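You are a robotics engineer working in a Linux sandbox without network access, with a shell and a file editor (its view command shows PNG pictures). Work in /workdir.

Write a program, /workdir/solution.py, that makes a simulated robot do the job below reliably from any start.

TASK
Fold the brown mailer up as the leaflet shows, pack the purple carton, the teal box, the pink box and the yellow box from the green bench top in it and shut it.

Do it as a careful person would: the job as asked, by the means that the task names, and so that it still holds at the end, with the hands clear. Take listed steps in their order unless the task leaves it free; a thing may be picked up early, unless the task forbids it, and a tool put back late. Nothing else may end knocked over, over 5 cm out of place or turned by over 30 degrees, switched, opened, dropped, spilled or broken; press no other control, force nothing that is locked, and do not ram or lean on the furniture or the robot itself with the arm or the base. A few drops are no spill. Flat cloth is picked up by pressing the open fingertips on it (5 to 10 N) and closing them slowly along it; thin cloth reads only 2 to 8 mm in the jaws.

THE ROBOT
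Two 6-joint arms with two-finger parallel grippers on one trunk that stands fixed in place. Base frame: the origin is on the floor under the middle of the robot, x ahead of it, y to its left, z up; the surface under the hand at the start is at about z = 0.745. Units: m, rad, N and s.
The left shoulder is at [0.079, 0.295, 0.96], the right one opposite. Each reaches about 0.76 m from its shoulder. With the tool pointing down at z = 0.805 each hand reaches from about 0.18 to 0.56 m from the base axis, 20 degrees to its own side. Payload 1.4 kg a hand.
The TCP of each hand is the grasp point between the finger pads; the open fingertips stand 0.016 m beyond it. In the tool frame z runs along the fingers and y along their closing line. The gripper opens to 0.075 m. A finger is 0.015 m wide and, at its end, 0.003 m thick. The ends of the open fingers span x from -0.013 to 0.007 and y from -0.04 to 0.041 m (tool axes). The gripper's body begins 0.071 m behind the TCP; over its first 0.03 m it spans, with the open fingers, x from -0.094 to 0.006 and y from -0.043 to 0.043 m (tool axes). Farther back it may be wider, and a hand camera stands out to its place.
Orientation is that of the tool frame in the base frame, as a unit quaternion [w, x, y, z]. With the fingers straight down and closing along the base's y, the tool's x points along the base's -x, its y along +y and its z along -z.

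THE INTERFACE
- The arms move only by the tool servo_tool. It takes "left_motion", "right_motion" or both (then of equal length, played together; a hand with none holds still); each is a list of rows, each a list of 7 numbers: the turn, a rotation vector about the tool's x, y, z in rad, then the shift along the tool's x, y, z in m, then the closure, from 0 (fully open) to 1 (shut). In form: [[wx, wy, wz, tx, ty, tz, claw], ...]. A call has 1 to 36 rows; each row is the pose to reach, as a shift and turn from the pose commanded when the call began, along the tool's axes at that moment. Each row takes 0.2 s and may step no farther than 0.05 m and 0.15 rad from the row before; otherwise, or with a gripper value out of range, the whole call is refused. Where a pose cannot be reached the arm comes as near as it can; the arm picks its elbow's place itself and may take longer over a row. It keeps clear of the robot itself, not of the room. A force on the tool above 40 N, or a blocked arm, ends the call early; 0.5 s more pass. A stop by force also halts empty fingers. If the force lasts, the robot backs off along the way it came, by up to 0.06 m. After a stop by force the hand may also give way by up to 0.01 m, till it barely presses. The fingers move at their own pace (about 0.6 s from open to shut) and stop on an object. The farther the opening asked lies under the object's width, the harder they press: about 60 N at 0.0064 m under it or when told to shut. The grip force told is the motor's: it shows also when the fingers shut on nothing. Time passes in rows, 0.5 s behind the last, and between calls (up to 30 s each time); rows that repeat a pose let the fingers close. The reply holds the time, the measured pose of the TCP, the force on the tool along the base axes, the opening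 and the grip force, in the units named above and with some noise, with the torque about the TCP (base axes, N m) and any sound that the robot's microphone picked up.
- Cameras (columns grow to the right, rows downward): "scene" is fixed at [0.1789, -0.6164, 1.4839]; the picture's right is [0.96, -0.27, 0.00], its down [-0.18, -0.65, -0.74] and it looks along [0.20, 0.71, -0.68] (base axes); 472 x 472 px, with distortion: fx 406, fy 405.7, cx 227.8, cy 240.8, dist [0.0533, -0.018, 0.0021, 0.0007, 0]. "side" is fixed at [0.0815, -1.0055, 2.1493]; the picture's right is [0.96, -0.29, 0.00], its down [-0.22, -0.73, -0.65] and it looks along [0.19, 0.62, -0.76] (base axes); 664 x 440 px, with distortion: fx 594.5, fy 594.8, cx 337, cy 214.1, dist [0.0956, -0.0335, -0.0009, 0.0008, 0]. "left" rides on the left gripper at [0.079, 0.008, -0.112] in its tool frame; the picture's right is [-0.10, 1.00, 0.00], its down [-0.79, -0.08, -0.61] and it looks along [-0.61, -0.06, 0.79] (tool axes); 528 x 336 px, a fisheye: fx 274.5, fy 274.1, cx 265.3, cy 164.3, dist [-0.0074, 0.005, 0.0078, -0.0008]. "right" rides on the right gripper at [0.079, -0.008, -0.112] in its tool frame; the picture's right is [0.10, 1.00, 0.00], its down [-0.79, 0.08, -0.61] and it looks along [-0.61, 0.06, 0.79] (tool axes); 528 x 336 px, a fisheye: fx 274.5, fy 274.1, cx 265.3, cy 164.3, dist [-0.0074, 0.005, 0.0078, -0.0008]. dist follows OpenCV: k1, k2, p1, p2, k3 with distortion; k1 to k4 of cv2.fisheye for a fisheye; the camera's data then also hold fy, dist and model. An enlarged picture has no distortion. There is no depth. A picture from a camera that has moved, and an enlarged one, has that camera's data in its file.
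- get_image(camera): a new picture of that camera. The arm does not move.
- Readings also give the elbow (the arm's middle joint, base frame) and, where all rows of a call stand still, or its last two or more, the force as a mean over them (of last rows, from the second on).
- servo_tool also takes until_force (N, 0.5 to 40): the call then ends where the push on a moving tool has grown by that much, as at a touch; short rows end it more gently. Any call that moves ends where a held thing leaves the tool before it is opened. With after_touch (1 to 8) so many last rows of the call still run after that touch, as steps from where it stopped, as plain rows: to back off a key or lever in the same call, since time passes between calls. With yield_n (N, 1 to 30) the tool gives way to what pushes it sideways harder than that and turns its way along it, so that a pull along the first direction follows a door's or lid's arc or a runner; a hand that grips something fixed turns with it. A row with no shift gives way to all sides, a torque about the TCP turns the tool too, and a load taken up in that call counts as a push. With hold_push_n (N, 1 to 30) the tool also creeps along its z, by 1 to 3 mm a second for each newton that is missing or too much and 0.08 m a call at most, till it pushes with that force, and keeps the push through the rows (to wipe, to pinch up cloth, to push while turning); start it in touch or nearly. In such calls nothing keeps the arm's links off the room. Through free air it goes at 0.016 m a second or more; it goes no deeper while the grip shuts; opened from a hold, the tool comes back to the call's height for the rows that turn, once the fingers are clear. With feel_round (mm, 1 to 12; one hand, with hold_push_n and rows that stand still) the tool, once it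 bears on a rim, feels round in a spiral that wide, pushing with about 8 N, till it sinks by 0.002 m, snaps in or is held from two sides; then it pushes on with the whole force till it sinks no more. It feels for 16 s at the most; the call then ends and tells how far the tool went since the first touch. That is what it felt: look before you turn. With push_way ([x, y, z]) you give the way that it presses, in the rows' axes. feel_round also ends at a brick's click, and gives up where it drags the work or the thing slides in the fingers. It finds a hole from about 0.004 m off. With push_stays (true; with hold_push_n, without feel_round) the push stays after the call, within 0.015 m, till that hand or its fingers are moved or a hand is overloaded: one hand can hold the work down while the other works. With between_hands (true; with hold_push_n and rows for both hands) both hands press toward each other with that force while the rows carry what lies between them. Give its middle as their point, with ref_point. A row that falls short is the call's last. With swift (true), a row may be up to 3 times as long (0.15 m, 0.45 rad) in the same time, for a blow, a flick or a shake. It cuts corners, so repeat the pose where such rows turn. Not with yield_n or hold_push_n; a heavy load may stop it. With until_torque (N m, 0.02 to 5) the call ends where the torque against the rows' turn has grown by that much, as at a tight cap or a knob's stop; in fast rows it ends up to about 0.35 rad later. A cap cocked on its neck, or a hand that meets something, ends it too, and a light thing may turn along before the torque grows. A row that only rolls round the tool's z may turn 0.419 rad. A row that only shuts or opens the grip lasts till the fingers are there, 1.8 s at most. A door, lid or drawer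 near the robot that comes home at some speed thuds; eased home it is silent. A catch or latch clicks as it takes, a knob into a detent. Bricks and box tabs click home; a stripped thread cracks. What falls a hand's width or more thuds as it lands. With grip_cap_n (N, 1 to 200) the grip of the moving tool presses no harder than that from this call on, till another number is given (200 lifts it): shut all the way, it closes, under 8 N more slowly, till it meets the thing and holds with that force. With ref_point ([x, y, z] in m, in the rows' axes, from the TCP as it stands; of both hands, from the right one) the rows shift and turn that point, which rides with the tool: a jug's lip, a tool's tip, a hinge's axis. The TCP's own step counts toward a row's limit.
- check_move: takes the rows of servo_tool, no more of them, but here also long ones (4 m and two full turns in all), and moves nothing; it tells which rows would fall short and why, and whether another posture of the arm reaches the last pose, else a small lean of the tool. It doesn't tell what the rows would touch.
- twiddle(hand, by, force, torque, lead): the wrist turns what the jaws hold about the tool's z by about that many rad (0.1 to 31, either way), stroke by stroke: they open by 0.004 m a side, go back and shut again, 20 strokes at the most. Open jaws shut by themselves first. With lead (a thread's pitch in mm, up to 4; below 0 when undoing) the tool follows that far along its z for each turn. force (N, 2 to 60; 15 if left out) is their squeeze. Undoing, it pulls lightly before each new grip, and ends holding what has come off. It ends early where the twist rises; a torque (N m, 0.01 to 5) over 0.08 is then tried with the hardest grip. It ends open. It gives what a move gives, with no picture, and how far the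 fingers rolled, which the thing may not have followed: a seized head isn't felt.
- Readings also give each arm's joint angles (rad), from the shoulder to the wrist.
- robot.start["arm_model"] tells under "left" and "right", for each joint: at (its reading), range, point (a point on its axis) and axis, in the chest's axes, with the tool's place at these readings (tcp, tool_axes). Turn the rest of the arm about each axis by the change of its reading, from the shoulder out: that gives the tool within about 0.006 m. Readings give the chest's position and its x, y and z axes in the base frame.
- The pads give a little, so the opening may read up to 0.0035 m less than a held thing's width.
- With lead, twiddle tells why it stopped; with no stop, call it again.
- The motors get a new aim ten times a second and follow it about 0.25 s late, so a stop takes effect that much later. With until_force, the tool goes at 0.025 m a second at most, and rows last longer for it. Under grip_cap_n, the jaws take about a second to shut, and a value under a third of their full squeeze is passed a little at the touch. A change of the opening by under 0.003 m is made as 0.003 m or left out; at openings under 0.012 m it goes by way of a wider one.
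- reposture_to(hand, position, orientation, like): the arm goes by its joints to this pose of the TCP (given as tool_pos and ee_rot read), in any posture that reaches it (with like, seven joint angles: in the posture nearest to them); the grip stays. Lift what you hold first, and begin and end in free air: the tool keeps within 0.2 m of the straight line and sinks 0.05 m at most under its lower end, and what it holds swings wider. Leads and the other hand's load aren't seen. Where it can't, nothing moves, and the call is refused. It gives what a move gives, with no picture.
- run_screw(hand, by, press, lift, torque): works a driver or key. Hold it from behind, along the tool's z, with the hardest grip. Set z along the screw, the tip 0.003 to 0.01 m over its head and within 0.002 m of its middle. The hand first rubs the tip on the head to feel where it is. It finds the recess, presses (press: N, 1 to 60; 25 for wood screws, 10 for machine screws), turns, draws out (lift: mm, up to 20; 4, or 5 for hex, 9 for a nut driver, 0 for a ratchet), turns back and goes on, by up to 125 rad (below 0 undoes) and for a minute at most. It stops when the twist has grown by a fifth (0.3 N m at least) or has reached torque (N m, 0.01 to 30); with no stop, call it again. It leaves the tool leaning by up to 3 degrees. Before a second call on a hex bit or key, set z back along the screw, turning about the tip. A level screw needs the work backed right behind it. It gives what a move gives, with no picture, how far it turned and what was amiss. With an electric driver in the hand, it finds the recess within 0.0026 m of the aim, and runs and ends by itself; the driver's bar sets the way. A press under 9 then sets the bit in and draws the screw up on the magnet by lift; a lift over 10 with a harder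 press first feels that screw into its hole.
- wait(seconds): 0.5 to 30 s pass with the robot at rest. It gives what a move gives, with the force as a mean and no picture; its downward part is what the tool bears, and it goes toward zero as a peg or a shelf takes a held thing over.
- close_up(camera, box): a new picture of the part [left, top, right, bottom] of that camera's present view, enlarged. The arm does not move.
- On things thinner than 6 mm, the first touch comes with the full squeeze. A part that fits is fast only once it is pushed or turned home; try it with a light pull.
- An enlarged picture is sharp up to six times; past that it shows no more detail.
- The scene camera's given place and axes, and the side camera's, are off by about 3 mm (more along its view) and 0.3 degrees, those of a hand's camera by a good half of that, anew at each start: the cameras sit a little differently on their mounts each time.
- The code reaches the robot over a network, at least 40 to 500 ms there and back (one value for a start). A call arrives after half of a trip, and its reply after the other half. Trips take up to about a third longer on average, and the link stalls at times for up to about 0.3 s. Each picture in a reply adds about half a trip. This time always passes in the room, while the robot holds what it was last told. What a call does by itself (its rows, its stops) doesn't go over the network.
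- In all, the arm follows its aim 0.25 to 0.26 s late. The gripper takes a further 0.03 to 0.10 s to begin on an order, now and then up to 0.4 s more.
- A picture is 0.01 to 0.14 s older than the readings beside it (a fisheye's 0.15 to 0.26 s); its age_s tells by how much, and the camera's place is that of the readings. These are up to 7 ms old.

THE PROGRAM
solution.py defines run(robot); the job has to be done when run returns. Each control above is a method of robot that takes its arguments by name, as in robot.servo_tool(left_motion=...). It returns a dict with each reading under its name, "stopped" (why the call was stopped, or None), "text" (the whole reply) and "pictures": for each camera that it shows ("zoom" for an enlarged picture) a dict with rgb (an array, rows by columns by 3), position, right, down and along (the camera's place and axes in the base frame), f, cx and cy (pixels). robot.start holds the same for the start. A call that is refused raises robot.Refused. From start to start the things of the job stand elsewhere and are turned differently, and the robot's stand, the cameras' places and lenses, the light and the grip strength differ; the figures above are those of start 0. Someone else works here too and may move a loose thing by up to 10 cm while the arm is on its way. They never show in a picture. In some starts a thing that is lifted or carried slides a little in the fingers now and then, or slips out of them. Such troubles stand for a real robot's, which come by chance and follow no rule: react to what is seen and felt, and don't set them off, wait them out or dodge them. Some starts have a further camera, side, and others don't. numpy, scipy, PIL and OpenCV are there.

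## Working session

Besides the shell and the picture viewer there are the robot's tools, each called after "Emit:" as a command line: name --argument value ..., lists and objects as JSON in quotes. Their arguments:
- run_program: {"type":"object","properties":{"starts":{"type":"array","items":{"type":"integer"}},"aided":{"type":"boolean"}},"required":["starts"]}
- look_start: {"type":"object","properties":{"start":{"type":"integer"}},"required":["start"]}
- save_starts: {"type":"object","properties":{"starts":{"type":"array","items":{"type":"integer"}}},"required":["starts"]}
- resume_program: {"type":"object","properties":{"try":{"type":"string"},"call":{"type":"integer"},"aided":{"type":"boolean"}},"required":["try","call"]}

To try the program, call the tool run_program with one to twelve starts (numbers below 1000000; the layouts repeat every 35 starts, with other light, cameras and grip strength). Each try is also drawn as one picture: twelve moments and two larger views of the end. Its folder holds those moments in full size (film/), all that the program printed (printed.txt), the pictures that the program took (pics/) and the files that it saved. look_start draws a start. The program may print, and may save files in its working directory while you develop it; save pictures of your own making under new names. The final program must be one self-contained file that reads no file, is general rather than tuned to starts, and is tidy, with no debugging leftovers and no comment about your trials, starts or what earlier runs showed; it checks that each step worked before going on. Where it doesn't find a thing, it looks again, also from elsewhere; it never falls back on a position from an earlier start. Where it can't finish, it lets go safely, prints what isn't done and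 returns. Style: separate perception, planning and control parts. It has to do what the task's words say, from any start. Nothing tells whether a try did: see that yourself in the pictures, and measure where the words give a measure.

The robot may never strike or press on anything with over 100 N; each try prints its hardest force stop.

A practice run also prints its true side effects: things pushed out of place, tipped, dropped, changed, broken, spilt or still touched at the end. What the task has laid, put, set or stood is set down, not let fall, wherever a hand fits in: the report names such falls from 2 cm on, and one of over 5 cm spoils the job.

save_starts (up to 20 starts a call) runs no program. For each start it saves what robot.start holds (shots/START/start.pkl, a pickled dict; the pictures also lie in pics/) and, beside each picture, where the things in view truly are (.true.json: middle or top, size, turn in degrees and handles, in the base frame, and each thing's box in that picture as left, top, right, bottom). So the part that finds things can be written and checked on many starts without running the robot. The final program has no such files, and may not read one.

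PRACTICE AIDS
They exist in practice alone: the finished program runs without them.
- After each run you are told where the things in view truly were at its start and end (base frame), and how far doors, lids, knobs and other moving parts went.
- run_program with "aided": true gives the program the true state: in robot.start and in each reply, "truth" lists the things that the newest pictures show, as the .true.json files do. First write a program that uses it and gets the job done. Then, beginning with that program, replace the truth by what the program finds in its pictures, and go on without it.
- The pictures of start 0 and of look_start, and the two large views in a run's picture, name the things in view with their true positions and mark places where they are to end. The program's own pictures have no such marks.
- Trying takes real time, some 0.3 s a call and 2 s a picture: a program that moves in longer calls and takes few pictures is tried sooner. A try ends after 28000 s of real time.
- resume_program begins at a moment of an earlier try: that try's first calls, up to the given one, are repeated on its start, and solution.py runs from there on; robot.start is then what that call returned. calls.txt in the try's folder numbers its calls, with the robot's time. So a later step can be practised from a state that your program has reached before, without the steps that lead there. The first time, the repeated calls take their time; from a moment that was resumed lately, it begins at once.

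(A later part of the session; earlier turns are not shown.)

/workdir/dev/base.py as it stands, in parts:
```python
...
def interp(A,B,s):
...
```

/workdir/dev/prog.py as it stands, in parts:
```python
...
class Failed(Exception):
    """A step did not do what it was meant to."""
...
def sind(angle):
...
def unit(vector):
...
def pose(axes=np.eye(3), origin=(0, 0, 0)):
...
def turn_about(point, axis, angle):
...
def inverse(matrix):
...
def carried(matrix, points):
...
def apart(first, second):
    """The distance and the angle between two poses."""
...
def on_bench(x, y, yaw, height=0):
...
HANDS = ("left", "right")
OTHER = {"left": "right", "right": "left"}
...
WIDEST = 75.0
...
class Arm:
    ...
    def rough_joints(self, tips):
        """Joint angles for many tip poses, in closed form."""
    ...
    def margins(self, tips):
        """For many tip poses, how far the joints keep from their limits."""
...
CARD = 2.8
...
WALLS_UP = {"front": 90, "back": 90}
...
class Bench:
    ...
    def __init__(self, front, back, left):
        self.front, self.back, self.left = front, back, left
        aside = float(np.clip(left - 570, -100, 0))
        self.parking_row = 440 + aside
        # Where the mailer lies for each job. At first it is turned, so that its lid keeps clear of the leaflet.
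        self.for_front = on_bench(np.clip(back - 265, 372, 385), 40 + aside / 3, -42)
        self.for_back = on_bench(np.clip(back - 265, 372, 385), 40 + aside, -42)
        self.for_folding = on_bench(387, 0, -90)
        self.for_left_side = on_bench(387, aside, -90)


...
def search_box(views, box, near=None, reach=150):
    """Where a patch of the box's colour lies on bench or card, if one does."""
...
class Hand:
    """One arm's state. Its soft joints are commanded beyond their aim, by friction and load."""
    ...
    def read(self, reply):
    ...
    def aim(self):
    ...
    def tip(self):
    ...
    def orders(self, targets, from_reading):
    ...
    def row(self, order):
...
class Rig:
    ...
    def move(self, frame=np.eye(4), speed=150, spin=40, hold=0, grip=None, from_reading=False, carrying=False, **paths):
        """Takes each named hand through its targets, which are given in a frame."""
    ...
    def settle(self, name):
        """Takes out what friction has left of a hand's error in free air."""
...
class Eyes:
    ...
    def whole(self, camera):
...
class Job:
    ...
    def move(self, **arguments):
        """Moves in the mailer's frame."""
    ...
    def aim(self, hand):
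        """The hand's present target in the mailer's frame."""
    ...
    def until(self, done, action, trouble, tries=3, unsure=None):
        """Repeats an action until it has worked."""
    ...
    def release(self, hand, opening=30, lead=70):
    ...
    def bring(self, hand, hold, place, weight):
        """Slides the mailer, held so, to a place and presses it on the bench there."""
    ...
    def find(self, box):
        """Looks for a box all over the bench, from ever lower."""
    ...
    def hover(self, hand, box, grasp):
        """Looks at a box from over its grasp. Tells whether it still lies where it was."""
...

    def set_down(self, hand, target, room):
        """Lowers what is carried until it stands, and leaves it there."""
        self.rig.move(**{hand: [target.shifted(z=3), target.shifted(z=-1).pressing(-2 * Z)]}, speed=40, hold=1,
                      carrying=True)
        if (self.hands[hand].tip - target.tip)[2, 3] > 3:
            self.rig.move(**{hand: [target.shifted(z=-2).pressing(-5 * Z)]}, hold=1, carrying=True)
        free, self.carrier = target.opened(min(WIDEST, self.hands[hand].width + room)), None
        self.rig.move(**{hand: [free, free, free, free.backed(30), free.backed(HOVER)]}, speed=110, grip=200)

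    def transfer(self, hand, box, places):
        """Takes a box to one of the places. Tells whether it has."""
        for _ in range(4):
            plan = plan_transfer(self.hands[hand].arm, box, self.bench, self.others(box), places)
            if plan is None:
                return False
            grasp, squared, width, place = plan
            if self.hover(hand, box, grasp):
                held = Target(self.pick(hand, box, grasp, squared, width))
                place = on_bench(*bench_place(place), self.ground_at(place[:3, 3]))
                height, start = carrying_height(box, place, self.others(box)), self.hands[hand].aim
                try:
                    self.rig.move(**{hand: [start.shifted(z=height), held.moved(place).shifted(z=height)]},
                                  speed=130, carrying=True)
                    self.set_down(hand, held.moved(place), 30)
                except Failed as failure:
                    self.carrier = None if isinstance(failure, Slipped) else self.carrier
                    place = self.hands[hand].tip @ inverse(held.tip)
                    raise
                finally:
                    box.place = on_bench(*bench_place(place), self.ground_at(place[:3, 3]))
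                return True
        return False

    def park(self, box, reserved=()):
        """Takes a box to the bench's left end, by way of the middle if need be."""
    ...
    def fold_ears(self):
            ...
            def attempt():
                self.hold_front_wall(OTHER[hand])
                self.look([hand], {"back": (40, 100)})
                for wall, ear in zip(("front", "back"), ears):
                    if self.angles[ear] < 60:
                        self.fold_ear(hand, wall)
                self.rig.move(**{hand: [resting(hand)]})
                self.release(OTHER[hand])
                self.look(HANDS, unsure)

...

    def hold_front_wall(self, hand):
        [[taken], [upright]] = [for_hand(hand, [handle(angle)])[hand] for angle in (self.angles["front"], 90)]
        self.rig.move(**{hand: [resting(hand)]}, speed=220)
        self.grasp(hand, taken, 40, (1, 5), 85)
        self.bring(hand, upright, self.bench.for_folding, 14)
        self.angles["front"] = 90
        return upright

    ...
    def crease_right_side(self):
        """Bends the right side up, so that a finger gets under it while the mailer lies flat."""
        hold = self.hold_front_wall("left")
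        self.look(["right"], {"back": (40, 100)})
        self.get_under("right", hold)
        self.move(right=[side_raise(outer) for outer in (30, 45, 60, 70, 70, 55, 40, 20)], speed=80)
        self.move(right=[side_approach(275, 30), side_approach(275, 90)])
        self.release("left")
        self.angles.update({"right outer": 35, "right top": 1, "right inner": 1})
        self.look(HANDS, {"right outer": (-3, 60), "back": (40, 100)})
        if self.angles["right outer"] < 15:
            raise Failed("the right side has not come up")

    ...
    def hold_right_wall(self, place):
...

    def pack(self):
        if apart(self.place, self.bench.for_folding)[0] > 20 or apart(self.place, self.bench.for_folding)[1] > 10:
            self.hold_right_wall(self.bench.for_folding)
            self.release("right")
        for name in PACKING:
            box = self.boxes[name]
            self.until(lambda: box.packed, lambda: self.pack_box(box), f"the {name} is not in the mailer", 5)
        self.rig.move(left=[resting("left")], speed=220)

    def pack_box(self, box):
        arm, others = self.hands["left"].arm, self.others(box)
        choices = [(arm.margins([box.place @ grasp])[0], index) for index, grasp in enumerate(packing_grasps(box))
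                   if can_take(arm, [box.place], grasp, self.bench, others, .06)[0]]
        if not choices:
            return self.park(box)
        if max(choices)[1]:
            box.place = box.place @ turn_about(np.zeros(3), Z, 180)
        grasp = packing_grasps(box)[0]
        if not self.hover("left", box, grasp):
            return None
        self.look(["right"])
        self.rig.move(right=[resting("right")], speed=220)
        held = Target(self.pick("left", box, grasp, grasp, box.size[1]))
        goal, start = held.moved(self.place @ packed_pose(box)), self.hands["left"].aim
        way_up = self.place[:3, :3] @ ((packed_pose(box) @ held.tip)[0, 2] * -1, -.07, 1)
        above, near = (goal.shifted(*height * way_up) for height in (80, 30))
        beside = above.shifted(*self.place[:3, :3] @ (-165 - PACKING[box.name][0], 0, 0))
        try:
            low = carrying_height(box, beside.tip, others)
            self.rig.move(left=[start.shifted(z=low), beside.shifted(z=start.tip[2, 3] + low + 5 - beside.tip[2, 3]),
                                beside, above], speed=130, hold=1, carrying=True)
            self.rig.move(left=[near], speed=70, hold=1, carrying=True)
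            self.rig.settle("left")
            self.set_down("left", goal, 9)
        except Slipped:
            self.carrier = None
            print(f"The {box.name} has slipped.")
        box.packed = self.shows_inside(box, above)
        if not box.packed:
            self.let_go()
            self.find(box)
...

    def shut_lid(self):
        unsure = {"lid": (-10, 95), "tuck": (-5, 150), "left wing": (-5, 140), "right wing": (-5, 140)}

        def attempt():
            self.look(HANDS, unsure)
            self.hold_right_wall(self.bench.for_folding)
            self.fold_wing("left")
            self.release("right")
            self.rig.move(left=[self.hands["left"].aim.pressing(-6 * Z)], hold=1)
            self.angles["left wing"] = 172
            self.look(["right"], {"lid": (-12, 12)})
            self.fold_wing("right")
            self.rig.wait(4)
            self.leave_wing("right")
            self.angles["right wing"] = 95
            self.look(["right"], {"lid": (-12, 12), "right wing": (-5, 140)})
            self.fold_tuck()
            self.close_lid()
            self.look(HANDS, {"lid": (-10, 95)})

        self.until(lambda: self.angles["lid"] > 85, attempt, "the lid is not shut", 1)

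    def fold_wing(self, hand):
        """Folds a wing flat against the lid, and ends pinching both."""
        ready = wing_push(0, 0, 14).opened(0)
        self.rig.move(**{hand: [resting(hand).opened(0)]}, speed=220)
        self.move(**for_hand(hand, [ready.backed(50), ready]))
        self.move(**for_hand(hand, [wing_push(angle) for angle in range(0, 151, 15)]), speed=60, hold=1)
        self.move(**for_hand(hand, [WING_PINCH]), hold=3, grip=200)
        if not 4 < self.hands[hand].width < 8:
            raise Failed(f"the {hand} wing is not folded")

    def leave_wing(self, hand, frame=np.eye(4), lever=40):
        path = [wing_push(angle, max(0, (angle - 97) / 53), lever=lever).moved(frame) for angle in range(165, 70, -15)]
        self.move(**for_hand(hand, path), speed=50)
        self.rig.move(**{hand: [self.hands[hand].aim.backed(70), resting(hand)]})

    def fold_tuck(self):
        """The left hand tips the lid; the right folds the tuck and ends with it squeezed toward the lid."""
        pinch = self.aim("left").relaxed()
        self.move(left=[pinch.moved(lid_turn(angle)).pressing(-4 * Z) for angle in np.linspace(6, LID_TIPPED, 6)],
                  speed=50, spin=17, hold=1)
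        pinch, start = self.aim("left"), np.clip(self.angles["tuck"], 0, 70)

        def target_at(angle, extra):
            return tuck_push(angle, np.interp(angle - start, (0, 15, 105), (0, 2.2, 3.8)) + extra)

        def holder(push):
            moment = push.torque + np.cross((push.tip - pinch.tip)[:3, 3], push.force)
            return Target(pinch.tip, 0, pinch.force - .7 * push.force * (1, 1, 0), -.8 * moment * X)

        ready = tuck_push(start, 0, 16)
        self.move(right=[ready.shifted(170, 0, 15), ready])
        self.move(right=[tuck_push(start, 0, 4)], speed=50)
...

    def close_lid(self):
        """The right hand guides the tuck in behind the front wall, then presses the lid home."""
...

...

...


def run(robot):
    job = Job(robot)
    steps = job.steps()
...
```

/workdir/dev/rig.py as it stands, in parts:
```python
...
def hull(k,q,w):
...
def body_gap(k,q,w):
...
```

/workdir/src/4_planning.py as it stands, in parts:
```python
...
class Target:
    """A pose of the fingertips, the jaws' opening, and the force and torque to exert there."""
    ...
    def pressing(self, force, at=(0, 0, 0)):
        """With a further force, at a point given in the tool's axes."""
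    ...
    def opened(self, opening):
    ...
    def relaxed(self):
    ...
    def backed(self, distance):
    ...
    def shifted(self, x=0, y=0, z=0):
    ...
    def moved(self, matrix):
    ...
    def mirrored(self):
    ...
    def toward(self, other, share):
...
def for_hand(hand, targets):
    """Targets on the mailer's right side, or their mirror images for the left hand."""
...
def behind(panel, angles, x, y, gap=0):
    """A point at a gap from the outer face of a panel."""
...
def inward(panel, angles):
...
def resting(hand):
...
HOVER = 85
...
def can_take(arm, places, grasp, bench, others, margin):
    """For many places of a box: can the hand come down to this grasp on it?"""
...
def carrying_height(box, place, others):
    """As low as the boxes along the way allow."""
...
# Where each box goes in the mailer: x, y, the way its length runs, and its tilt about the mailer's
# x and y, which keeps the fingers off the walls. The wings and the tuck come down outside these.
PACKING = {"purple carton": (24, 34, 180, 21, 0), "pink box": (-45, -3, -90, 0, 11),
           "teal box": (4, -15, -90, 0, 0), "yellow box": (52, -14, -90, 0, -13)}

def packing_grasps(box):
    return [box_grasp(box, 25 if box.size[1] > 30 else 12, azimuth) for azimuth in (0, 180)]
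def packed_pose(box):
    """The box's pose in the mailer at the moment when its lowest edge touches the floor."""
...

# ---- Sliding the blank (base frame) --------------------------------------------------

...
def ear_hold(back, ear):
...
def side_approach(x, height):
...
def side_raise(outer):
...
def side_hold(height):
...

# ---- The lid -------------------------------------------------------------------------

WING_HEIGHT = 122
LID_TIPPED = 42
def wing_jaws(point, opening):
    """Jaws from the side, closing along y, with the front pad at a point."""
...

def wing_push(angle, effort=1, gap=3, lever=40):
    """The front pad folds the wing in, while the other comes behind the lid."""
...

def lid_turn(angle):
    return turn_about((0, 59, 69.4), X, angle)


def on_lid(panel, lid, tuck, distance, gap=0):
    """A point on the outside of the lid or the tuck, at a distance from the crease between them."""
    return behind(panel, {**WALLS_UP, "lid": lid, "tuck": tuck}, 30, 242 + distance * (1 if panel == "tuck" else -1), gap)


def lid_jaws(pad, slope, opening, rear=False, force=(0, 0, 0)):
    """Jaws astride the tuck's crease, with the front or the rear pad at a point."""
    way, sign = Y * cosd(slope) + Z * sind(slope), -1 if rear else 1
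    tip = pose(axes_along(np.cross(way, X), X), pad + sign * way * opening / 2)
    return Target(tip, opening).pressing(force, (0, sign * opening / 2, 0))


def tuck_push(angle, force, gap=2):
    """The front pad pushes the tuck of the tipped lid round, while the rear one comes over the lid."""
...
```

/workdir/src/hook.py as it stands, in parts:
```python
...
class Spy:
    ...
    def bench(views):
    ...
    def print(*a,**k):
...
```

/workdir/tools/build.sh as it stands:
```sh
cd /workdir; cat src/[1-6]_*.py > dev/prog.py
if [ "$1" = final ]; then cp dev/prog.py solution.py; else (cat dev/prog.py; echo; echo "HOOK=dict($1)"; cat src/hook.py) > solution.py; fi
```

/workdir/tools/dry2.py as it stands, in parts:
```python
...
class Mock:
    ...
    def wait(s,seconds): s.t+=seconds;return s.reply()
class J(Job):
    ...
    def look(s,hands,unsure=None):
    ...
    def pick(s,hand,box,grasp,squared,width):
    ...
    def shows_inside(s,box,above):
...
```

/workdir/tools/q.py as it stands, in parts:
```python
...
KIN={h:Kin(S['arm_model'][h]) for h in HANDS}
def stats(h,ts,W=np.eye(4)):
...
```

```bash
cd /workdir; cat > /tmp/e1.py <<'EOF'
import sys; sys.path.insert(0,'tools'); from ed import *
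# ears nearer
sub(2,'''        self.for_folding = on_bench(387, 0, -90)
''','''        self.for_ears = on_bench(373, 0, -90)
        self.for_folding = on_bench(387, 0, -90)
''')
sub(6,'''                self.hold_front_wall(OTHER[hand])
''','''                self.hold_front_wall(OTHER[hand], self.bench.for_ears)
''')
sub(6,'''    def hold_front_wall(self, hand):''','''    def hold_front_wall(self, hand, place):''')
sub(6,'''        self.bring(hand, upright, self.bench.for_folding, 14)''','''        self.bring(hand, upright, place, 14)''')
sub(6,'''hold = self.hold_front_wall("left")''','''hold = self.hold_front_wall("left", self.bench.for_folding)''')
# packing
cut(4,'''PACKING = {''','''def packing_grasps''','''PACKING = {"purple carton": (0, 28, 180, 21, 0), "teal box": (0, -13, -90, 0, 0),
           "pink box": (-54, -13, -90, 0, 11), "yellow box": (52, -13, -90, 0, -13)}
# The strokes by which shut fingers then close the gaps that they needed.
NUDGES = {"purple carton": ((0, -2, 13), (0, 27, 13)), "pink box": ((-83, -13, 11), (-67, -13, 11)),
          "yellow box": ((81, -13, 11), (69, -13, 11))}


''')
sub(4,'''# x and y, which keeps the fingers off the walls. The wings and the tuck come down outside these.''','''# x and y, which keeps the fingers off the walls.''')
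sub(4,'''# The strokes by which shut fingers then close the gaps that they needed.''','''# The strokes by which shut fingers then close up the gaps, to leave room for the next box and the lid's wings.''')
sub(4,'''# ---- Sliding the blank (base frame)''','''def over(target, height):
    """Higher up in the mailer, on a line that leans with the hand and away from the lid."""
    return target.shifted(-target.tip[0, 2] * height, -.07 * height, height)


def beside(target):
    """Clear of the mailer's left wall."""
    return over(target, 80).shifted(x=-165 - target.tip[0, 3])


# ---- Sliding the blank (base frame)''')
cut(6,'''    def pack(self):''','''    # ---- The lid''','''    def pack(self):
        distance, angle = apart(self.place, self.bench.for_folding)
        if distance > 20 or angle > 10:
            self.hold_right_wall(self.bench.for_folding)
            self.release("right")
        for name in PACKING:
            box = self.boxes[name]
            self.until(lambda: box.packed, lambda: self.pack_box(box), f"the {name} is not in the mailer", 6)
        self.rig.move(left=[resting("left")], speed=220)

    def pack_box(self, box):
        arm, others = self.hands["left"].arm, self.others(box)
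        choices = [(arm.margins([box.place @ grasp])[0], index) for index, grasp in enumerate(packing_grasps(box))
                   if can_take(arm, [box.place], grasp, self.bench, others, .06)[0]]
        if not choices:
            return self.park(box)
        if max(choices)[1]:
            box.place = box.place @ turn_about(np.zeros(3), Z, 180)
        grasp = packing_grasps(box)[0]
        if not self.hover("left", box, grasp):
            return None
        goal = Target(packed_pose(box) @ self.pick("left", box, grasp, grasp, box.size[1]))
        try:
            self.lower_in(box, goal)
        except Slipped:
            self.carrier = None
            print(f"The {box.name} has slipped.")
        self.move(left=[over(goal, 105).opened(WIDEST)], hold=1)
        point = search_box([self.eyes.whole("left")], box, self.place[:2, 3], 40)
        box.packed = point is not None and (np.abs(carried(inverse(self.place), point)[:2]) < (85, 55)).all()
        if box.packed and box.name in NUDGES:
            self.nudge(*(Target(pose(goal.tip[:3, :3], point), 0) for point in NUDGES[box.name]))
        self.move(left=[beside(goal).shifted(x=-35, z=25)], speed=200)
        return None if box.packed else self.find(box)

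    def lower_in(self, box, goal):
        """Carries a box to the mailer, looks where that is now, and sets the box down in it."""
        start, waiting = self.hands["left"].aim, beside(goal).moved(self.place)
        low = carrying_height(box, waiting.tip, self.others(box))
        self.rig.move(left=[start.shifted(z=low), waiting.shifted(z=low + 5 + (start.tip - waiting.tip)[2, 3])],
                      speed=130, hold=1, carrying=True)
        self.look(["right"])
        self.move(right=[resting("right").moved(inverse(self.place))], speed=220)
        self.move(left=[beside(goal), over(goal, 80)], speed=130, hold=1, carrying=True)
        for aside in ((0, 0), (5 * np.sign(PACKING[box.name][0]), -5), (0, -9)):
            place = goal.shifted(*aside)
            self.move(left=[over(place, 30)], speed=70, hold=1, carrying=True)
            self.rig.settle("left")
            if self.touch_down("left", place.moved(self.place)) < 8:
                break
        self.leave_box("left", 9)

    def nudge(self, start, end):
        self.move(left=[over(start, 90), over(start, 25)], hold=1)
        self.rig.settle("left")
        self.move(left=[start], speed=50, hold=1)
        if (self.hands["left"].tip - self.hands["left"].aim.tip)[2, 3] < 5:
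            self.move(left=[end.pressing(.4 * unit((end.tip - start.tip)[:3, 3]))], speed=30, hold=2)
            self.move(left=[end.toward(start, .4)], speed=50)
        self.move(left=[over(self.aim("left"), 90)])

''')
cut(6,'''    def set_down(self''','''    def transfer(''','''    def touch_down(self, hand, target):
        """Lowers what is carried until it stands. Returns how much higher than planned that is."""
        self.rig.move(**{hand: [target.shifted(z=3), target.shifted(z=-1).pressing(-2 * Z)]}, speed=40, hold=1,
                      carrying=True)
        if (self.hands[hand].tip - target.tip)[2, 3] > 3:
            self.rig.move(**{hand: [target.shifted(z=-2).pressing(-5 * Z)]}, hold=1, carrying=True)
        return (self.hands[hand].tip - target.tip)[2, 3]

    def leave_box(self, hand, room):
        aim, self.carrier = self.hands[hand].aim, None
        free = aim.shifted(z=(self.hands[hand].tip - aim.tip)[2, 3]).opened(min(WIDEST, self.hands[hand].width + room))
        self.rig.move(**{hand: [free, free, free, free.backed(30), free.backed(HOVER)]}, speed=110, grip=200)

''')
sub(6,'''                    self.set_down(hand, held.moved(place), 30)
''','''                    self.touch_down(hand, held.moved(place))
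                    self.leave_box(hand, 30)
''')
# lid
cut(6,'''    def shut_lid(self):''','''    def fold_tuck(self):''','''    def shut_lid(self):
        unsure = {"lid": (-20, 95), "tuck": (-5, 150), "left wing": (-5, 140), "right wing": (-5, 140)}

        def attempt():
            if self.angles["lid"] < 65:
                lid = self.angles["lid"] * (self.angles["lid"] > 16)
                self.fold_wings(lid)
                self.fold_tuck(lid)
                self.guide_tuck()
            else:
                self.move(right=[lid_press(90, 0, gap) for gap in (120, 40)])
            self.press_lid()
            self.look(HANDS, unsure)

        self.look(HANDS, unsure)
        self.until(lambda: self.angles["lid"] > 86, attempt, "the lid is not shut", 4, unsure)

    def fold_wings(self, lid):
        """Folds both wings in. The left hand ends pinching its wing against the lid."""
        steadied = lid == 0 and self.angles["right wing"] < 40
        if steadied:
            self.hold_right_wall(self.bench.for_folding)
        self.fold_wing("left", lid)
        if steadied:
            self.release("right")
        self.rig.move(left=[self.hands["left"].aim.pressing(-6 * Z)], hold=1)
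        self.angles.update({"left wing": 172, "lid": lid})
        self.look(["right"], {"lid": (lid - 12, lid + 12)})
        if self.angles["right wing"] < 85:
            self.fold_wing("right", lid)
            self.rig.wait(4)
            self.leave_wing("right", lid)
            self.angles["right wing"] = 95
            self.look(["right"], {"lid": (lid - 12, lid + 12), "right wing": (-5, 140)})

    def fold_wing(self, hand, lid):
        """Folds a wing flat against the lid, and ends pinching both."""
        start = 60 * (lid > 0)
        ready = wing_push(start, lid, 0, 28).opened(0)
        self.rig.move(**{hand: [resting(hand).opened(0)]}, speed=220)
        self.move(**for_hand(hand, [ready.backed(60), ready]))
        self.move(**for_hand(hand, [wing_push(angle, lid) for angle in range(start, 151, 15)]), speed=60, hold=1)
        self.move(**for_hand(hand, [WING_PINCH.moved(lid_turn(lid))]), hold=3, grip=200)
        if not 4 < self.hands[hand].width < 8:
            raise Failed(f"the {hand} wing is not folded")

    def leave_wing(self, hand, lid):
        self.move(**for_hand(hand, [wing_push(angle, lid, max(0, (angle - 97) / 53)) for angle in range(165, 70, -15)]),
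                  speed=50)
        self.rig.move(**{hand: [self.hands[hand].aim.backed(70), resting(hand)]})

''')
sub(6,'''    def fold_tuck(self):''','''    def fold_tuck(self, lid):''')
sub(6,'''        pinch = self.aim("left").relaxed()
        self.move(left=[pinch.moved(lid_turn(angle)).pressing(-4 * Z) for angle in np.linspace(6, LID_TIPPED, 6)],
                  speed=50, spin=17, hold=1)''','''        pinch = self.aim("left").relaxed()
        self.move(left=[pinch.moved(lid_turn(turn)).pressing(-4 * Z) for turn in np.linspace(0, LID_TIPPED - lid, 7)[1:]],
                  speed=50, spin=17, hold=1)''')
cut(6,'''    def close_lid(self):''','''def run(robot)''','''    def guide_tuck(self):
        """The right hand takes the tuck in behind the front wall, and comes off it with one pad on the lid."""
        span = max(self.hands["right"].width, 40)
        self.leave_wing("left", LID_TIPPED)
        reach = span / 2 / sind(32.5)
        self.move(right=[lid_jaws(on_lid("tuck", lid, 115, reach), lid - 32.5, span, force=-2.5 * Z).opened(36)
                         for lid in (46, 52, 58, 66, 69)], speed=40, spin=17, hold=1)
        self.move(right=[lid_press(lid, 3, 0, slope, span + wider, reach)
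                         for lid, slope, wider in ((70, 28, 4), (71, 20, 10), (72, 8, 18), (73, 0, WIDEST))],
                  speed=40, spin=17, hold=1, grip=200)

    def press_lid(self):
        self.move(right=[lid_press(lid, force) for lid, force in ((80, 3), (90, 5), (90, 14))], speed=40, spin=17, hold=2)
        self.move(right=[lid_press(90, 0, gap) for gap in (0, 15, 120)])
        self.angles.update({"lid": 90, "tuck": 90, "left wing": 92, "right wing": 92})


''')
cut(4,'''def wing_push(''','''def on_lid(''','''def lid_turn(angle):
    return turn_about((0, 59, 69.4), X, angle)


def wing_push(angle, lid, effort=1, gap=3):
    """The front pad folds the wing in, while the other comes behind the lid."""
    angles, lever = {**WALLS_UP, "right wing": angle}, np.interp(lid, (0, LID_TIPPED), (40, 26))
    point = behind("right wing", angles, 87.4 + lever, WING_HEIGHT + 57.6, gap)
    force = effort * np.interp(angle, (0, 20, 150), (0, .6, 1.8)) * inward("right wing", angles)
    return wing_jaws(point, max(0, 72 - point[1])).pressing(force).moved(lid_turn(lid))


WING_PINCH = wing_jaws(np.array([65, 60.4 - 2 * CARD, WING_HEIGHT]), 2 * CARD).opened(0)


''')
sub(4,'''def tuck_push(''','''def lid_press(lid, force, gap=0, slope=0, opening=WIDEST, reach=40):
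    return lid_jaws(on_lid("lid", lid, 90, reach, gap), slope, min(opening, WIDEST), True, -force * Z)


def tuck_push(''')
EOF
python3 /tmp/e1.py && sh tools/l.sh; cat tools/l.sh; cat tools/dry2.py; cat tools/q.py
```

```text
cd /workdir; cat src/[1-6]_*.py > dev/prog.py; for n in "$@"; do sed -n "${n}p" dev/prog.py; done
import sys,pickle,inspect,collections; sys.path.insert(0,'/workdir/dev'); sys.path.insert(0,'/workdir/tools')
import rig as OLD
from arm import Kin
from p1 import truth
import prog
from prog import *
class Mock:
    class Refused(Exception): pass
    def __init__(s,n):
        s.start=pickle.load(open(f'/workdir/shots/{n}/start.pkl','rb'));s.kin={h:Kin(s.start['arm_model'][h]) for h in HANDS}
        s.arm={h:Arm(h,s.start) for h in HANDS};s.q={h:np.array(s.start[h+'_joint angles'])[JOINTS] for h in HANDS};s.qc=dict(s.q)
        s.C={h:Hand(h,s.start).tcp for h in HANDS};s.t=0;s.w={h:75 for h in HANDS};s.n=0;s.warn=collections.OrderedDict();s.pics=0
    def reply(s):
        r={'stopped':None,'text':'','heard':'click','t':s.t}
        for h in HANDS:
            T=s.arm[h].chain(s.q[h])[0]@inverse(TIP);w=Rotation.from_matrix(T[:3,:3]).as_quat()
            r.update({h+'_tool_pos':T[:3,3]/1000,h+'_ee_rot':[w[3],*w[:3]],h+'_grip_width':s.w[h]/1000,h+'_joint angles':np.insert(s.q[h],2,0)})
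        return r
    def note(s,k,v):
        f=[x for x in inspect.stack(0) if isinstance(x.frame.f_locals.get('self'),Job) and x.function not in('move','until','<lambda>','<dictcomp>')]
        key=(k,'/'.join(f'{x.function}:{x.lineno}' for x in f[:2]));s.warn[key]=min(s.warn.get(key,999),round(float(v),2))
    def servo_tool(s,**kw):
        hs=[h for h in HANDS if h+'_motion' in kw];C=dict(s.C);s.n+=1;worst={}
        for i in range(len(kw[hs[0]+'_motion'])):
            for h in hs:
                r=kw[h+'_motion'][i];T=C[h]@pose(rotation(r[:3]),np.array(r[3:6])*1000);d,a=apart(s.C[h],T);assert d<=50 and a<=8.59
                s.C[h]=T;Tm=T.copy();Tm[:3,3]/=1000;q,e=s.kin[h].ik(Tm,s.qc[h]);s.qc[h]=q
                s.q[h]=np.clip(s.q[h],q-Hand.LAG_RISING,q+Hand.LAG_FALLING);s.w[h]=max(75*(1-r[6]),8.8*getattr(s,"fat",0))
                def W(k,v): worst[k]=min(worst.get(k,999),v)
                if e>1e-3: W('ik '+h,-e*1000)
                m=min((q-s.arm[h].low).min(),(s.arm[h].high-q).min())
                m2=np.minimum(s.q[h]-s.arm[h].low,s.arm[h].high-s.q[h])
                if m2.min()<.2 and s.step>1: W(f'near {h} j{m2.argmin()+1}',m2.min())
                if m<.03: W(f'limit {h} j{np.argmin(np.minimum(q-s.arm[h].low,s.arm[h].high-q))}',m)
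                b=OLD.body_gap(s.kin[h],q,s.w[h]/1000)
                if b<0: W('body '+h,b)
                p,rad=OLD.hull(s.kin[h],s.q[h],s.w[h]/1000);lo=((p[:,2]-rad)*1000-745)[np.r_[0:18,23:len(p)]].min()
                if lo<-5: W('low '+h,lo)
                P,R=p*1000,rad*1000;f,_,l=s.bench
                g=(length(np.maximum(np.c_[P[:,0]-f-200,l-50-P[:,1],P[:,2]-912,865-P[:,2]],0))-R).min()
                if g<12: W('sill',g)
                g=(l+10-P[:,1]-R).min()
                if g<12: W('wall',g)
                for b in s.job.boxes.values() if s.step not in(0,1,6) else ():
                    if not b.packed:
                        g=(length(np.maximum(np.abs(carried(inverse(b.place),P)-Z*b.size[2]/2)-b.size/2,0))-R).min()
                        if g<8: W('box',g)
            c=OLD.clearance(s.kin,s.qc,{h:s.w[h]/1000 for h in HANDS})
            if c<8: W('arms',c)
            s.t+=.2
        for k,v in worst.items(): s.note(k,v)
        s.t+=.9
        return s.reply()
    def reposture_to(s,**k): return s.reply()
    def wait(s,seconds): s.t+=seconds;return s.reply()
class J(Job):
    def __init__(s,robot,n):
        super().__init__(robot);s.T=truth(n);s.robot=robot;s.n=n
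        s.eyes.whole=s.eyes.close=lambda *a:None
        w=s.rig._read
    def survey(s):
        m=s.T['brown mailer'];s.place=on_bench(m['centre'][0]*1000,m['centre'][1]*1000,m['yaw'])
        s.rig.move(**{hand: surveying(hand)[:1] for hand in HANDS}, hold=1)
        for P in zip(*[[watching(h),*calibrating(h,s.place),watching(h),*surveying(h),watching(h),surveying(h)[-1]] for h in HANDS]): s.rig.move(**{h:[p] for h,p in zip(HANDS,P)},speed=200,hold=1)
        p=s.robot.start['pictures'];V=[View(x,camera_pose(x),bench_tint(x['rgb'])) for c,x in p.items() if c not in HANDS]
        s.bench=Bench(*s.robot.bench)
        for k,b in s.boxes.items():
            t=s.T.get(k) or {'centre':[.5,.45],'yaw':0};b.place=on_bench(t['centre'][0]*1000,t['centre'][1]*1000,t['yaw']+90)
    def look(s,hands,unsure=None):
        away={h:[watching(h)] for h in hands if apart(s.hands[h].aim.tip,watching(h).tip)[0]>1}
        if away: s.rig.move(**away,speed=220,hold=1)
        s.robot.pics+=len(hands)+2
    def locate(s,box,views,near=None): return True
    def shut(s,hand,widths): super().shut(hand,(-1,99))
    def pick(s,hand,box,grasp,squared,width):
        s.robot.said.append(f'{box.name[:2]}{hand[0].upper()}');return super().pick(hand,box,grasp,squared,0)
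    def shows_inside(s,box,above):
        prog.search_box=lambda *a:s.place[:3,3];return super().shows_inside(box,above)
    def lock_side(s,hand,*a):
        s.robot.fat=True;super().lock_side(hand,*a);s.robot.fat=False
    def fold_wing(s,hand):
        try: super().fold_wing(hand)
        except Failed as f:
            if 'wing' not in str(f): raise
    def draw_nearer(s,hand,box): s.robot.said.append('<'+box.colour[0]+'>');super().draw_nearer(hand,box)
BENCH={}
_jf=Arm.joints_for
def jf(s,tip):
    try: return _jf(s,tip)
    except Failed:
        f=[x for x in inspect.stack(0) if isinstance(x.frame.f_locals.get('self'),Job) and x.function not in('move','until','<lambda>','<dictcomp>')]
        q,m=s.rough_joints(tip[None]),s.margins([tip]);raise Failed('reach '+'/'.join(f'{x.function}:{x.lineno}' for x in f[:2])+f' side {s.side} tip {tip[:3,3].round()} z {tip[:3,2].round(2)} q {q[0].round(2)} m {m[0]:.2f}')
Arm.joints_for=jf
def one(n,verbose=False):
    r=Mock(n);r.said=[];j=r.job=J(r,n);ts=[];err=''
    V=[View(x,camera_pose(x),bench_tint(x['rgb'])) for c,x in r.start['pictures'].items()];B=measure_bench(V);f,l=B.front,B.left;r.bench=(f,f+490,max(l,500))
    for r.step,(name,step) in enumerate(j.steps()):
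        t=r.t
        try: step()
        except Failed as f: err=f'{name}: {f}';break
        ts.append(round(r.t-t))
        if name.startswith('clear'): r.said.append(' '+' '.join(str(np.round(bench_place(b.place)).astype(int)) for b in j.boxes.values())+' ')
    return n,ts,r.n,err,np.round(r.bench),''.join(r.said),r.warn
if __name__=='__main__':
    from multiprocessing import Pool
    seen={}
    for n,ts,calls,err,bench,said,warn in Pool(2).imap(one,[int(a) for a in sys.argv[1:]] or range(35)):
        print(n,ts,calls,bench,said,err,flush=True)
        for k,v in warn.items(): seen.setdefault(k,[]).append((v,n))
    for k,v in seen.items(): print(k,len(v),sorted(v)[:4])
import sys,pickle; sys.path.insert(0,'/workdir/dev')
from prog import *
import prog
np.set_printoptions(precision=2,suppress=True,linewidth=200)
S=pickle.load(open('/workdir/shots/0/start.pkl','rb'));A={h:Arm(h,S) for h in HANDS}
def show(h,W,ts):
    q,m=A[h].rough_joints(np.array([W@t.tip for t in ts])),A[h].margins([W@t.tip for t in ts])
    for t,a,b in zip(ts,q,m): print((W@t.tip)[:3,3].round(),a,round(b,2))
import rig as OLD
from arm import Kin
KIN={h:Kin(S['arm_model'][h]) for h in HANDS}
def stats(h,ts,W=np.eye(4)):
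    q,m=A[h].rough_joints(np.array([W@t.tip for t in ts])),A[h].margins([W@t.tip for t in ts])
    body=min(OLD.body_gap(KIN[h],a,(t.opening or 0)/1000) for a,t in zip(q,ts))
    low=min(((lambda p,r:((p[:,2]-r)*1000-745)[np.r_[0:18,23:len(p)]].min())(*OLD.hull(KIN[h],a,0))) for a in q)
    return f'm {m.min():.2f}@{m.argmin()} body {body:.0f} low {low:.0f}'
def arms(L,R,W=np.eye(4)):
    q={h:A[h].rough_joints(np.array([W@t.tip for t in ts])) for h,ts in (('left',L),('right',R))}
    n=max(len(L),len(R))
    return round(min(OLD.clearance(KIN,{h:q[h][min(i,len(q[h])-1)] for h in HANDS},{'left':(L[min(i,len(L)-1)].opening or 0)/1000,'right':(R[min(i,len(R)-1)].opening or 0)/1000}) for i in range(n)))
```

```bash
cd /workdir; python3 - <<'EOF'
s=open('tools/dry2.py').read()
s=s.replace('''    def shows_inside(s,box,above):
        prog.search_box=lambda *a:s.place[:3,3];return super().shows_inside(box,above)
''','''    def pack_box(s,box):
        prog.search_box=lambda *a:s.place[:3,3];return super().pack_box(box)
''').replace('''    def fold_wing(s,hand):
        try: super().fold_wing(hand)''','''    def fold_wing(s,hand,lid):
        try: super().fold_wing(hand,lid)''')
open('tools/dry2.py','w').write(s)
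EOF
sh tools/l.sh; timeout 550 python3 -u tools/dry2.py 0 1 3 7 9 19 21 25 2>&1 | cut -c1-220
```

```text
0 [52, 109, 159, 60, 132, 133, 160, 106] 306 [185. 675. 630.] piLyeLteRteLpuRpuL [ 280  440 -120] [530 440  15] [370 440  15] [ 450  440 -165] puLteLpiLyeL 
1 [53, 112, 109, 60, 132, 133, 159, 106] 286 [185. 675. 665.] yeLpiLteRteLpuRpuL [ 280  440 -120] [ 530  440 -165] [ 450  440 -165] [ 370  440 -165] puLteLpiLyeL 
3 [52, 114, 122, 60, 132, 133, 160, 106] 291 [180. 670. 655.] piLyeLteRteLpuRpuL [ 280  440 -120] [ 530  440 -165] [370 440  15] [450 440  15] puLteLpiLyeL 
7 [53, 126, 110, 60, 132, 133, 156, 106] 290 [275. 765. 605.] yeLpiLteRteL<p>puRpuL [325 440  15] [585 440  15] [ 505  440 -165] [ 425  440 -165] puLteLpiLyeL 
9 [54, 117, 125, 60, 132, 133, 173, 106] 298 [280. 770. 510.] piLyeLpuRpuLteRteL [330 380  15] [ 580  380 -165] [420 380  15] [500 380  15] puLteLpiLyeL 
19 [52, 134, 96, 60, 132, 133, 173, 106] 292 [280. 770. 515.] yeLpiLteRteL<p>puRpuL [330 385  15] [580 385  15] [500 385  15] [ 420  385 -165] puLteLpiLyeL 
21 [53, 114, 111, 60, 132, 133, 173, 106] 293 [140. 630. 500.] piLyeLpuRpuLteRteL [320 370  15] [570 370  15] [ 410  370 -165] [ 490  370 -165] puLteLpiLyeL 
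25 [53, 113, 153, 60, 132, 133, 163, 106] 301 [140. 630. 655.] piLyeLteRteLpuRpuL [280 440  60] [470 440 180] [420 500 -60] [ 370  440 -165] puLteLpiLyeL 
('near left j5', 'turn_back_wall:1763/attempt:1750') 5 [(0.18, 0), (0.18, 1), (0.18, 3), (0.18, 7)]
('near left j5', 'shut:1439/turn_back_wall:1764') 5 [(0.18, 0), (0.18, 1), (0.18, 3), (0.18, 7)]
('near right j4', 'release:1446/turn_back_wall:1770') 8 [(0.09, 0), (0.09, 1), (0.09, 3), (0.09, 7)]
('near left j5', 'turn_back_wall:1771/attempt:1750') 5 [(0.19, 0), (0.19, 1), (0.19, 3), (0.19, 7)]
('low left', 'turn_back_wall:1771/attempt:1750') 8 [(-14.45, 21), (-13.93, 9), (-13.68, 19), (-10.61, 1)]
('low left', 'turn_back_wall:1774/attempt:1750') 8 [(-8.77, 21), (-8.34, 9), (-8.12, 19), (-5.49, 1)]
('body right', 'lock_side:1904/attempt:1832') 8 [(-10.78, 1), (-10.78, 21), (-10.76, 3), (-10.76, 19)]
('body right', 'lock_side:1908/attempt:1832') 8 [(-10.99, 21), (-10.94, 1), (-10.84, 7), (-10.76, 3)]
('body right', 'lock_side:1909/attempt:1832') 8 [(-10.99, 21), (-10.94, 1), (-10.84, 7), (-10.76, 3)]
('body right', 'release:1446/lock_side:1912') 8 [(-10.99, 21), (-10.94, 1), (-10.84, 7), (-10.76, 3)]
('body left', 'lock_side:1904/attempt:1832') 8 [(-10.81, 7), (-10.76, 0), (-10.74, 25), (-10.73, 3)]
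('body left', 'lock_side:1908/attempt:1832') 8 [(-11.07, 7), (-10.76, 0), (-10.73, 3), (-10.71, 1)]
('body left', 'lock_side:1909/attempt:1832') 8 [(-11.07, 7), (-10.76, 0), (-10.73, 3), (-10.71, 1)]
('body left', 'release:1446/lock_side:1912') 8 [(-11.07, 7), (-10.76, 0), (-10.73, 3), (-10.71, 1)]
('near right j4', 'press_lid:2076/attempt:2003') 8 [(0.16, 0), (0.16, 1), (0.16, 3), (0.16, 7)]
('near right j4', 'attempt:2004/shut_lid:2007') 8 [(0.17, 19), (0.18, 0), (0.18, 1), (0.18, 3)]
('near right j6', 'turn_back_wall:1761/attempt:1750') 3 [(0.1, 21), (0.11, 9), (0.12, 19)]
('near right j6', 'release:1446/turn_back_wall:1770') 3 [(0.07, 21), (0.08, 9), (0.09, 19)]
('body right', 'pick:1584/transfer:1615') 2 [(-6.48, 25), (-1.85, 21)]
('sill', 'travel:1558/hover:1573') 1 [(8.03, 25)]
('sill', 'pick:1584/transfer:1615') 1 [(9.53, 25)]
```

```bash
cd /workdir; grep -n -A22 "^def hull" dev/rig.py; grep -n -A14 "^def body_gap" dev/rig.py; python3 - <<'EOF'
import sys; sys.path.insert(0,'tools')
from q import *
for x in (387,395,400):
  for lean in (18,20,22,25):
    prog.SIDE_LEAN=lean
    W=on_bench(x,0,-90)
    print(x,lean,[stats('right',[side_hold(h)],W) for h in (45,24,9)])
prog.SIDE_LEAN=25
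q=A['right'].rough_joints(np.array([on_bench(387,0,-90)@side_hold(9).tip]))[0]
p,r=OLD.hull(KIN['right'],q,0)
for a,b in zip(p*1000,r*1000):
    if a[0]-b<200 and a[2]<1000: print(a.round(),b)
EOF
```

```text
103:def hull(k,q,w):
104-    T,P,A=k.chain(q);t=np.linspace(0,1,6)[:,None];c=np.vstack([HS[:2,:3]+[0,w/2,0],HS[:2,:3]-[0,w/2,0],HS[2:,:3]])
105-    return np.vstack([P[i]+(P[i+1]-P[i])*t for i in (2,3,4)]+[tf(T,c)]),np.r_[np.repeat([.044,.052,.04],6),HS[:2,3],HS[:,3]]
106-def clearance(kin,q,w):
107-    (a,r),(b,_)=[hull(kin[h],q[h],w[h]) for h in H];return (np.linalg.norm(a[:,None]-b[None],axis=2)-r[:,None]-r[None]).min()*1000
108-def body_gap(k,q,w):
109-    p,r=hull(k,q,w);e=np.maximum(p[:,[0,2]]-[.175,.885],0);d=(np.linalg.norm(e,axis=1)-r).min()
110-    return 1000*min(d,(np.linalg.norm(p[18:]-k.P[1],axis=1)-r[18:]-.075).min())
108:def body_gap(k,q,w):
109-    p,r=hull(k,q,w);e=np.maximum(p[:,[0,2]]-[.175,.885],0);d=(np.linalg.norm(e,axis=1)-r).min()
110-    return 1000*min(d,(np.linalg.norm(p[18:]-k.P[1],axis=1)-r[18:]-.075).min())
387 18 ['m 1.08@0 body 58 low 121', 'm 1.06@0 body 58 low 100', 'm 1.04@0 body 58 low 85']
387 20 ['m 1.04@0 body 55 low 117', 'm 1.02@0 body 55 low 96', 'm 1.01@0 body 55 low 81']
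387 22 ['m 1.01@0 body 52 low 113', 'm 0.98@0 body 52 low 92', 'm 0.97@0 body 52 low 77']
387 25 ['m 0.95@0 body 48 low 106', 'm 0.93@0 body 48 low 85', 'm 0.92@0 body 48 low 70']
395 18 ['m 1.08@0 body 66 low 121', 'm 1.09@0 body 66 low 100', 'm 1.07@0 body 66 low 85']
395 20 ['m 1.07@0 body 63 low 117', 'm 1.05@0 body 63 low 96', 'm 1.04@0 body 63 low 81']
395 22 ['m 1.04@0 body 60 low 113', 'm 1.01@0 body 60 low 92', 'm 1.00@0 body 60 low 77']
395 25 ['m 0.98@0 body 56 low 106', 'm 0.96@0 body 56 low 85', 'm 0.95@0 body 56 low 70']
400 18 ['m 1.08@0 body 71 low 121', 'm 1.11@0 body 71 low 100', 'm 1.09@0 body 71 low 85']
400 20 ['m 1.09@0 body 68 low 117', 'm 1.07@0 body 68 low 96', 'm 1.06@0 body 68 low 81']
400 22 ['m 1.06@0 body 65 low 113', 'm 1.03@0 body 65 low 92', 'm 1.02@0 body 65 low 77']
400 25 ['m 1.00@0 body 61 low 106', 'm 0.98@0 body 61 low 85', 'm 0.96@0 body 61 low 70']
```

```bash
cd /workdir; mkdir -p scr; cat > scr/cm.py <<'EOF'
for h in HANDS:
    hand=job.hands[h]
    for x in (387,372):
        W=on_bench(x,0,-90)
        rig.move(**{OTHER[h]:[resting(OTHER[h])]})
        rig.move(W,**for_hand(h,[side_hold(90)]))
        for height,F in ((26,24),(18,24),(9,21)):
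            o=hand.orders([t.moved(W) for t in for_hand(h,[side_hold(height).pressing(-F*Z)])[h]],False)[0]
            r=spy.check_move(**{h+'_motion':[hand.row(o)]})
            print(h,x,height,(o.ordered-o.planned).round(2),(o.tcp[:3,3]).round(),r['text'][:200].replace('\n',' '))
EOF
sh tools/build.sh "script=open('/workdir/scr/cm.py').read()"
```

```text
(no output)
```

Emit:
run_program --starts '[8]' --aided true

```text
start 8: the program ran to its end; ended at 16 s after 20 calls; force stops 0; side effects: none; picture: runs/074_start8/film.png
truly, at the start (base frame, m): brown mailer middle [0.378, 0.107, 0.746], turned -95.0 degrees; purple carton middle [0.391, -0.239, 0.759], turned 12.0 degrees; brown mailer inside top [0.382, 0.106, 0.748], turned -95.0 degrees; teal box middle [0.631, -0.172, 0.753], turned -150.0 degrees; pink box middle [0.364, 0.4, 0.753], turned 170.0 degrees; yellow box middle [0.619, 0.284, 0.753], turned 113.0 degrees; brown mailer right front ear middle [0.276, -0.006, 0.746], turned to -0.0 degrees (shut 90.0, open 0.0); brown mailer right wall top middle [0.363, -0.062, 0.746], turned to 0.0 degrees (shut 90.0, open 0.0); brown mailer right inner wall middle [0.36, -0.099, 0.746], turned to 0.0 degrees (shut 90.0, open 0.0); brown mailer right outer wall middle [0.366, -0.025, 0.746], turned to -0.0 degrees (shut 90.0, open 0.0); brown mailer front wall middle [0.286, 0.115, 0.746], turned to 0.0 degrees (shut 90.0, open 0.0); brown mailer left front ear middle [0.298, 0.236, 0.746], turned to -0.0 degrees (shut 90.0, open 0.0); brown mailer left outer wall middle [0.39, 0.239, 0.746], turned to -0.0 degrees (shut 90.0, open 0.0); brown mailer left wall top middle [0.393, 0.276, 0.746], turned to 0.0 degrees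 (shut 90.0, open 0.0); brown mailer left inner wall middle [0.397, 0.312, 0.746], turned to 0.0 degrees (shut 90.0, open 0.0); brown mailer right back ear middle [0.459, -0.022, 0.746], turned to 0.0 degrees (shut 90.0, open 0.0)
truly, at the end (base frame, m): brown mailer middle [0.378, 0.107, 0.746], turned -95.0 degrees; purple carton middle [0.391, -0.239, 0.759], turned 12.0 degrees; brown mailer inside top [0.382, 0.106, 0.748], turned -95.0 degrees; teal box middle [0.631, -0.172, 0.753], turned -150.0 degrees; pink box middle [0.364, 0.4, 0.753], turned 170.0 degrees; yellow box middle [0.619, 0.284, 0.753], turned 113.0 degrees; brown mailer right wall top middle [0.363, -0.062, 0.746], turned to 0.0 degrees (shut 90.0, open 0.0); brown mailer right inner wall middle [0.36, -0.099, 0.746], turned to 0.0 degrees (shut 90.0, open 0.0); brown mailer right outer wall middle [0.366, -0.025, 0.746], turned to -0.0 degrees (shut 90.0, open 0.0); brown mailer right front ear middle [0.276, -0.006, 0.746], turned to -0.0 degrees (shut 90.0, open 0.0); brown mailer right back ear middle [0.459, -0.022, 0.746], turned to 0.0 degrees (shut 90.0, open 0.0); brown mailer left front ear middle [0.298, 0.236, 0.746], turned to -0.0 degrees (shut 90.0, open 0.0); brown mailer left inner wall middle [0.397, 0.312, 0.746], turned to 0.0 degrees (shut 90.0, open 0.0); brown mailer left wall top middle [0.393, 0.276, 0.746], turned to 0.0 degrees (shut 90.0, open 0.0); brown mailer front wall middle [0.286, 0.115, 0.746], turned to 0.0 degrees (shut 90.0, open 0.0); brown mailer left outer wall middle [0.39, 0.239, 0.746], turned to -0.0 degrees (shut 90.0, open 0.0)
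truly, parts that move: brown mailer right front ear turns from 90 (shut) to 0 (open) degrees: -0 at the start, -0 to -0 on the way, -0 at the end; brown mailer right wall top turns from 90 (shut) to 0 (open) degrees: 0 at the start, 0 to 0 on the way, 0 at the end; brown mailer right inner wall turns from 90 (shut) to 0 (open) degrees: 0 at the start, 0 to 0 on the way, 0 at the end; brown mailer right outer wall turns from 90 (shut) to 0 (open) degrees: -0 at the start, -0 to -0 on the way, -0 at the end; brown mailer front wall turns from 90 (shut) to 0 (open) degrees: 0 at the start, 0 to 0 on the way, 0 at the end; brown mailer left front ear turns from 90 (shut) to 0 (open) degrees: -0 at the start, -0 to -0 on the way, -0 at the end; brown mailer left outer wall turns from 90 (shut) to 0 (open) degrees: -0 at the start, -0 to -0 on the way, -0 at the end; brown mailer left wall top turns from 90 (shut) to 0 (open) degrees: 0 at the start, 0 to 0 on the way, 0 at the end
0.14  0.09  0.12 -0.04  0.02] [282. 146. 726.] every row is in reach
left 387 18 [ 0.01  0.14  0.09  0.12 -0.04  0.02] [281. 146. 719.] left hand would fall short: row 1 (row 1: the arm would meet the robot's body; short by 0.004 m and 0.0 rad; no clear posture reaches the last pose from here; it does with the tool turned by [-0.262, 
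left 387 9 [ 0.01  0.12  0.08  0.1  -0.03  0.02] [291. 140. 715.] every row is in reach
left 372 26 [ 0.01  0.14  0.09  0.11 -0.04  0.02] [270. 146. 729.] left hand would fall short: row 1 (row 1: the arm would meet the robot's body; short by 0.043 m and 0.105 rad; no clear posture reaches the last pose from here; it does with the tool turned by [-0.175
left 372 18 [ 0.01  0.14  0.09  0.11 -0.04  0.02] [269. 147. 722.] left hand would fall short: row 1 (row 1: the arm would meet the robot's body; short by 0.048 m and 0.122 rad; no clear posture reaches the last pose from here; it does with the tool turned by [-0.175
left 372 9 [ 0.01  0.12  0.08  0.1  -0.03  0.02] [279. 141. 718.] left hand would fall short: row 1 (row 1: the arm would meet the robot's body; short by 0.031 m and 0.07 rad; no clear posture reaches the last pose from here; it does with the tool turned by [-0.175,
right 387 26 [ 0.01  0.14  0.09  0.12 -0.04  0.02] [ 282. -146.  726.] every row is in reach
right 387 18 [ 0.01  0.14  0.09  0.12 -0.04  0.02] [ 281. -146.  719.] right hand would fall short: row 1 (row 1: the arm would meet the robot's body; short by 0.004 m and 0.017 rad; no clear posture reaches the last pose from here; it does with the tool turned by [-0.19
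right 387 9 [ 0.01  0.12  0.08  0.1  -0.03  0.02] [ 291. -140.  715.] every row is in reach
right 372 26 [ 0.01  0.14  0.09  0.11 -0.04  0.02] [ 270. -146.  729.] right hand would fall short: row 1 (row 1: the arm would meet the robot's body; short by 0.043 m and 0.105 rad; no clear posture reaches the last pose from here; it does with the tool turned by [-0.19
right 372 18 [ 0.01  0.14  0.09  0.11 -0.04  0.02] [ 269. -147.  722.] right hand would fall short: row 1 (row 1: the arm would meet the robot's body; short by 0.047 m and 0.122 rad; no clear posture reaches the last pose from here; it does with the tool turned by [-0.19
right 372 9 [ 0.01  0.12  0.08  0.1  -0.03  0.02] [ 279. -141.  718.] right hand would fall short: row 1 (row 1: the arm would meet the robot's body; short by 0.031 m and 0.07 rad; no clear posture reaches the last pose from here; it does with the tool turned by [-0.192
```

```bash
cd /workdir; python3 - <<'EOF'
import sys; sys.path.insert(0,'tools')
from q import *
for h,y in (('right',0),('left',-70)):
 hand=Hand(h,S)
 for x in (387,395,403):
  out=[]
  for lean in (15,18,20,22,25):
    prog.SIDE_LEAN=lean
    W=on_bench(x,y,-90)
    os=hand.orders([t.moved(W) for t in for_hand(h,[side_hold(40),side_hold(18).pressing(-24*Z)])[h]],False)
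    out.append((lean,round(OLD.body_gap(KIN[h],os[-1].ordered,0))+11))
  print(h,x,out)
prog.SIDE_LEAN=25
for x in (387,400):
  W=on_bench(x,0,-90)
  print(x,stats('left',[ear_hold(b,95).mirrored() for b in (74,88)],W),stats('right',[side_approach(275,14),side_approach(215,14)]+[side_raise(a) for a in (18,45,90)],W))
EOF
```

```text
right 387 [(15, 36), (18, 25), (20, 18), (22, 11), (25, 2)]
right 395 [(15, 43), (18, 32), (20, 25), (22, 18), (25, 9)]
right 403 [(15, 50), (18, 40), (20, 32), (22, 26), (25, 16)]
left 387 [(15, 35), (18, 25), (20, 19), (22, 13), (25, 4)]
left 395 [(15, 42), (18, 33), (20, 26), (22, 20), (25, 11)]
left 403 [(15, 50), (18, 40), (20, 33), (22, 27), (25, 17)]
387 m 0.89@1 body 81 low 55 m 0.48@0 body 58 low 17
400 m 0.93@1 body 94 low 55 m 0.45@0 body 70 low 17
```

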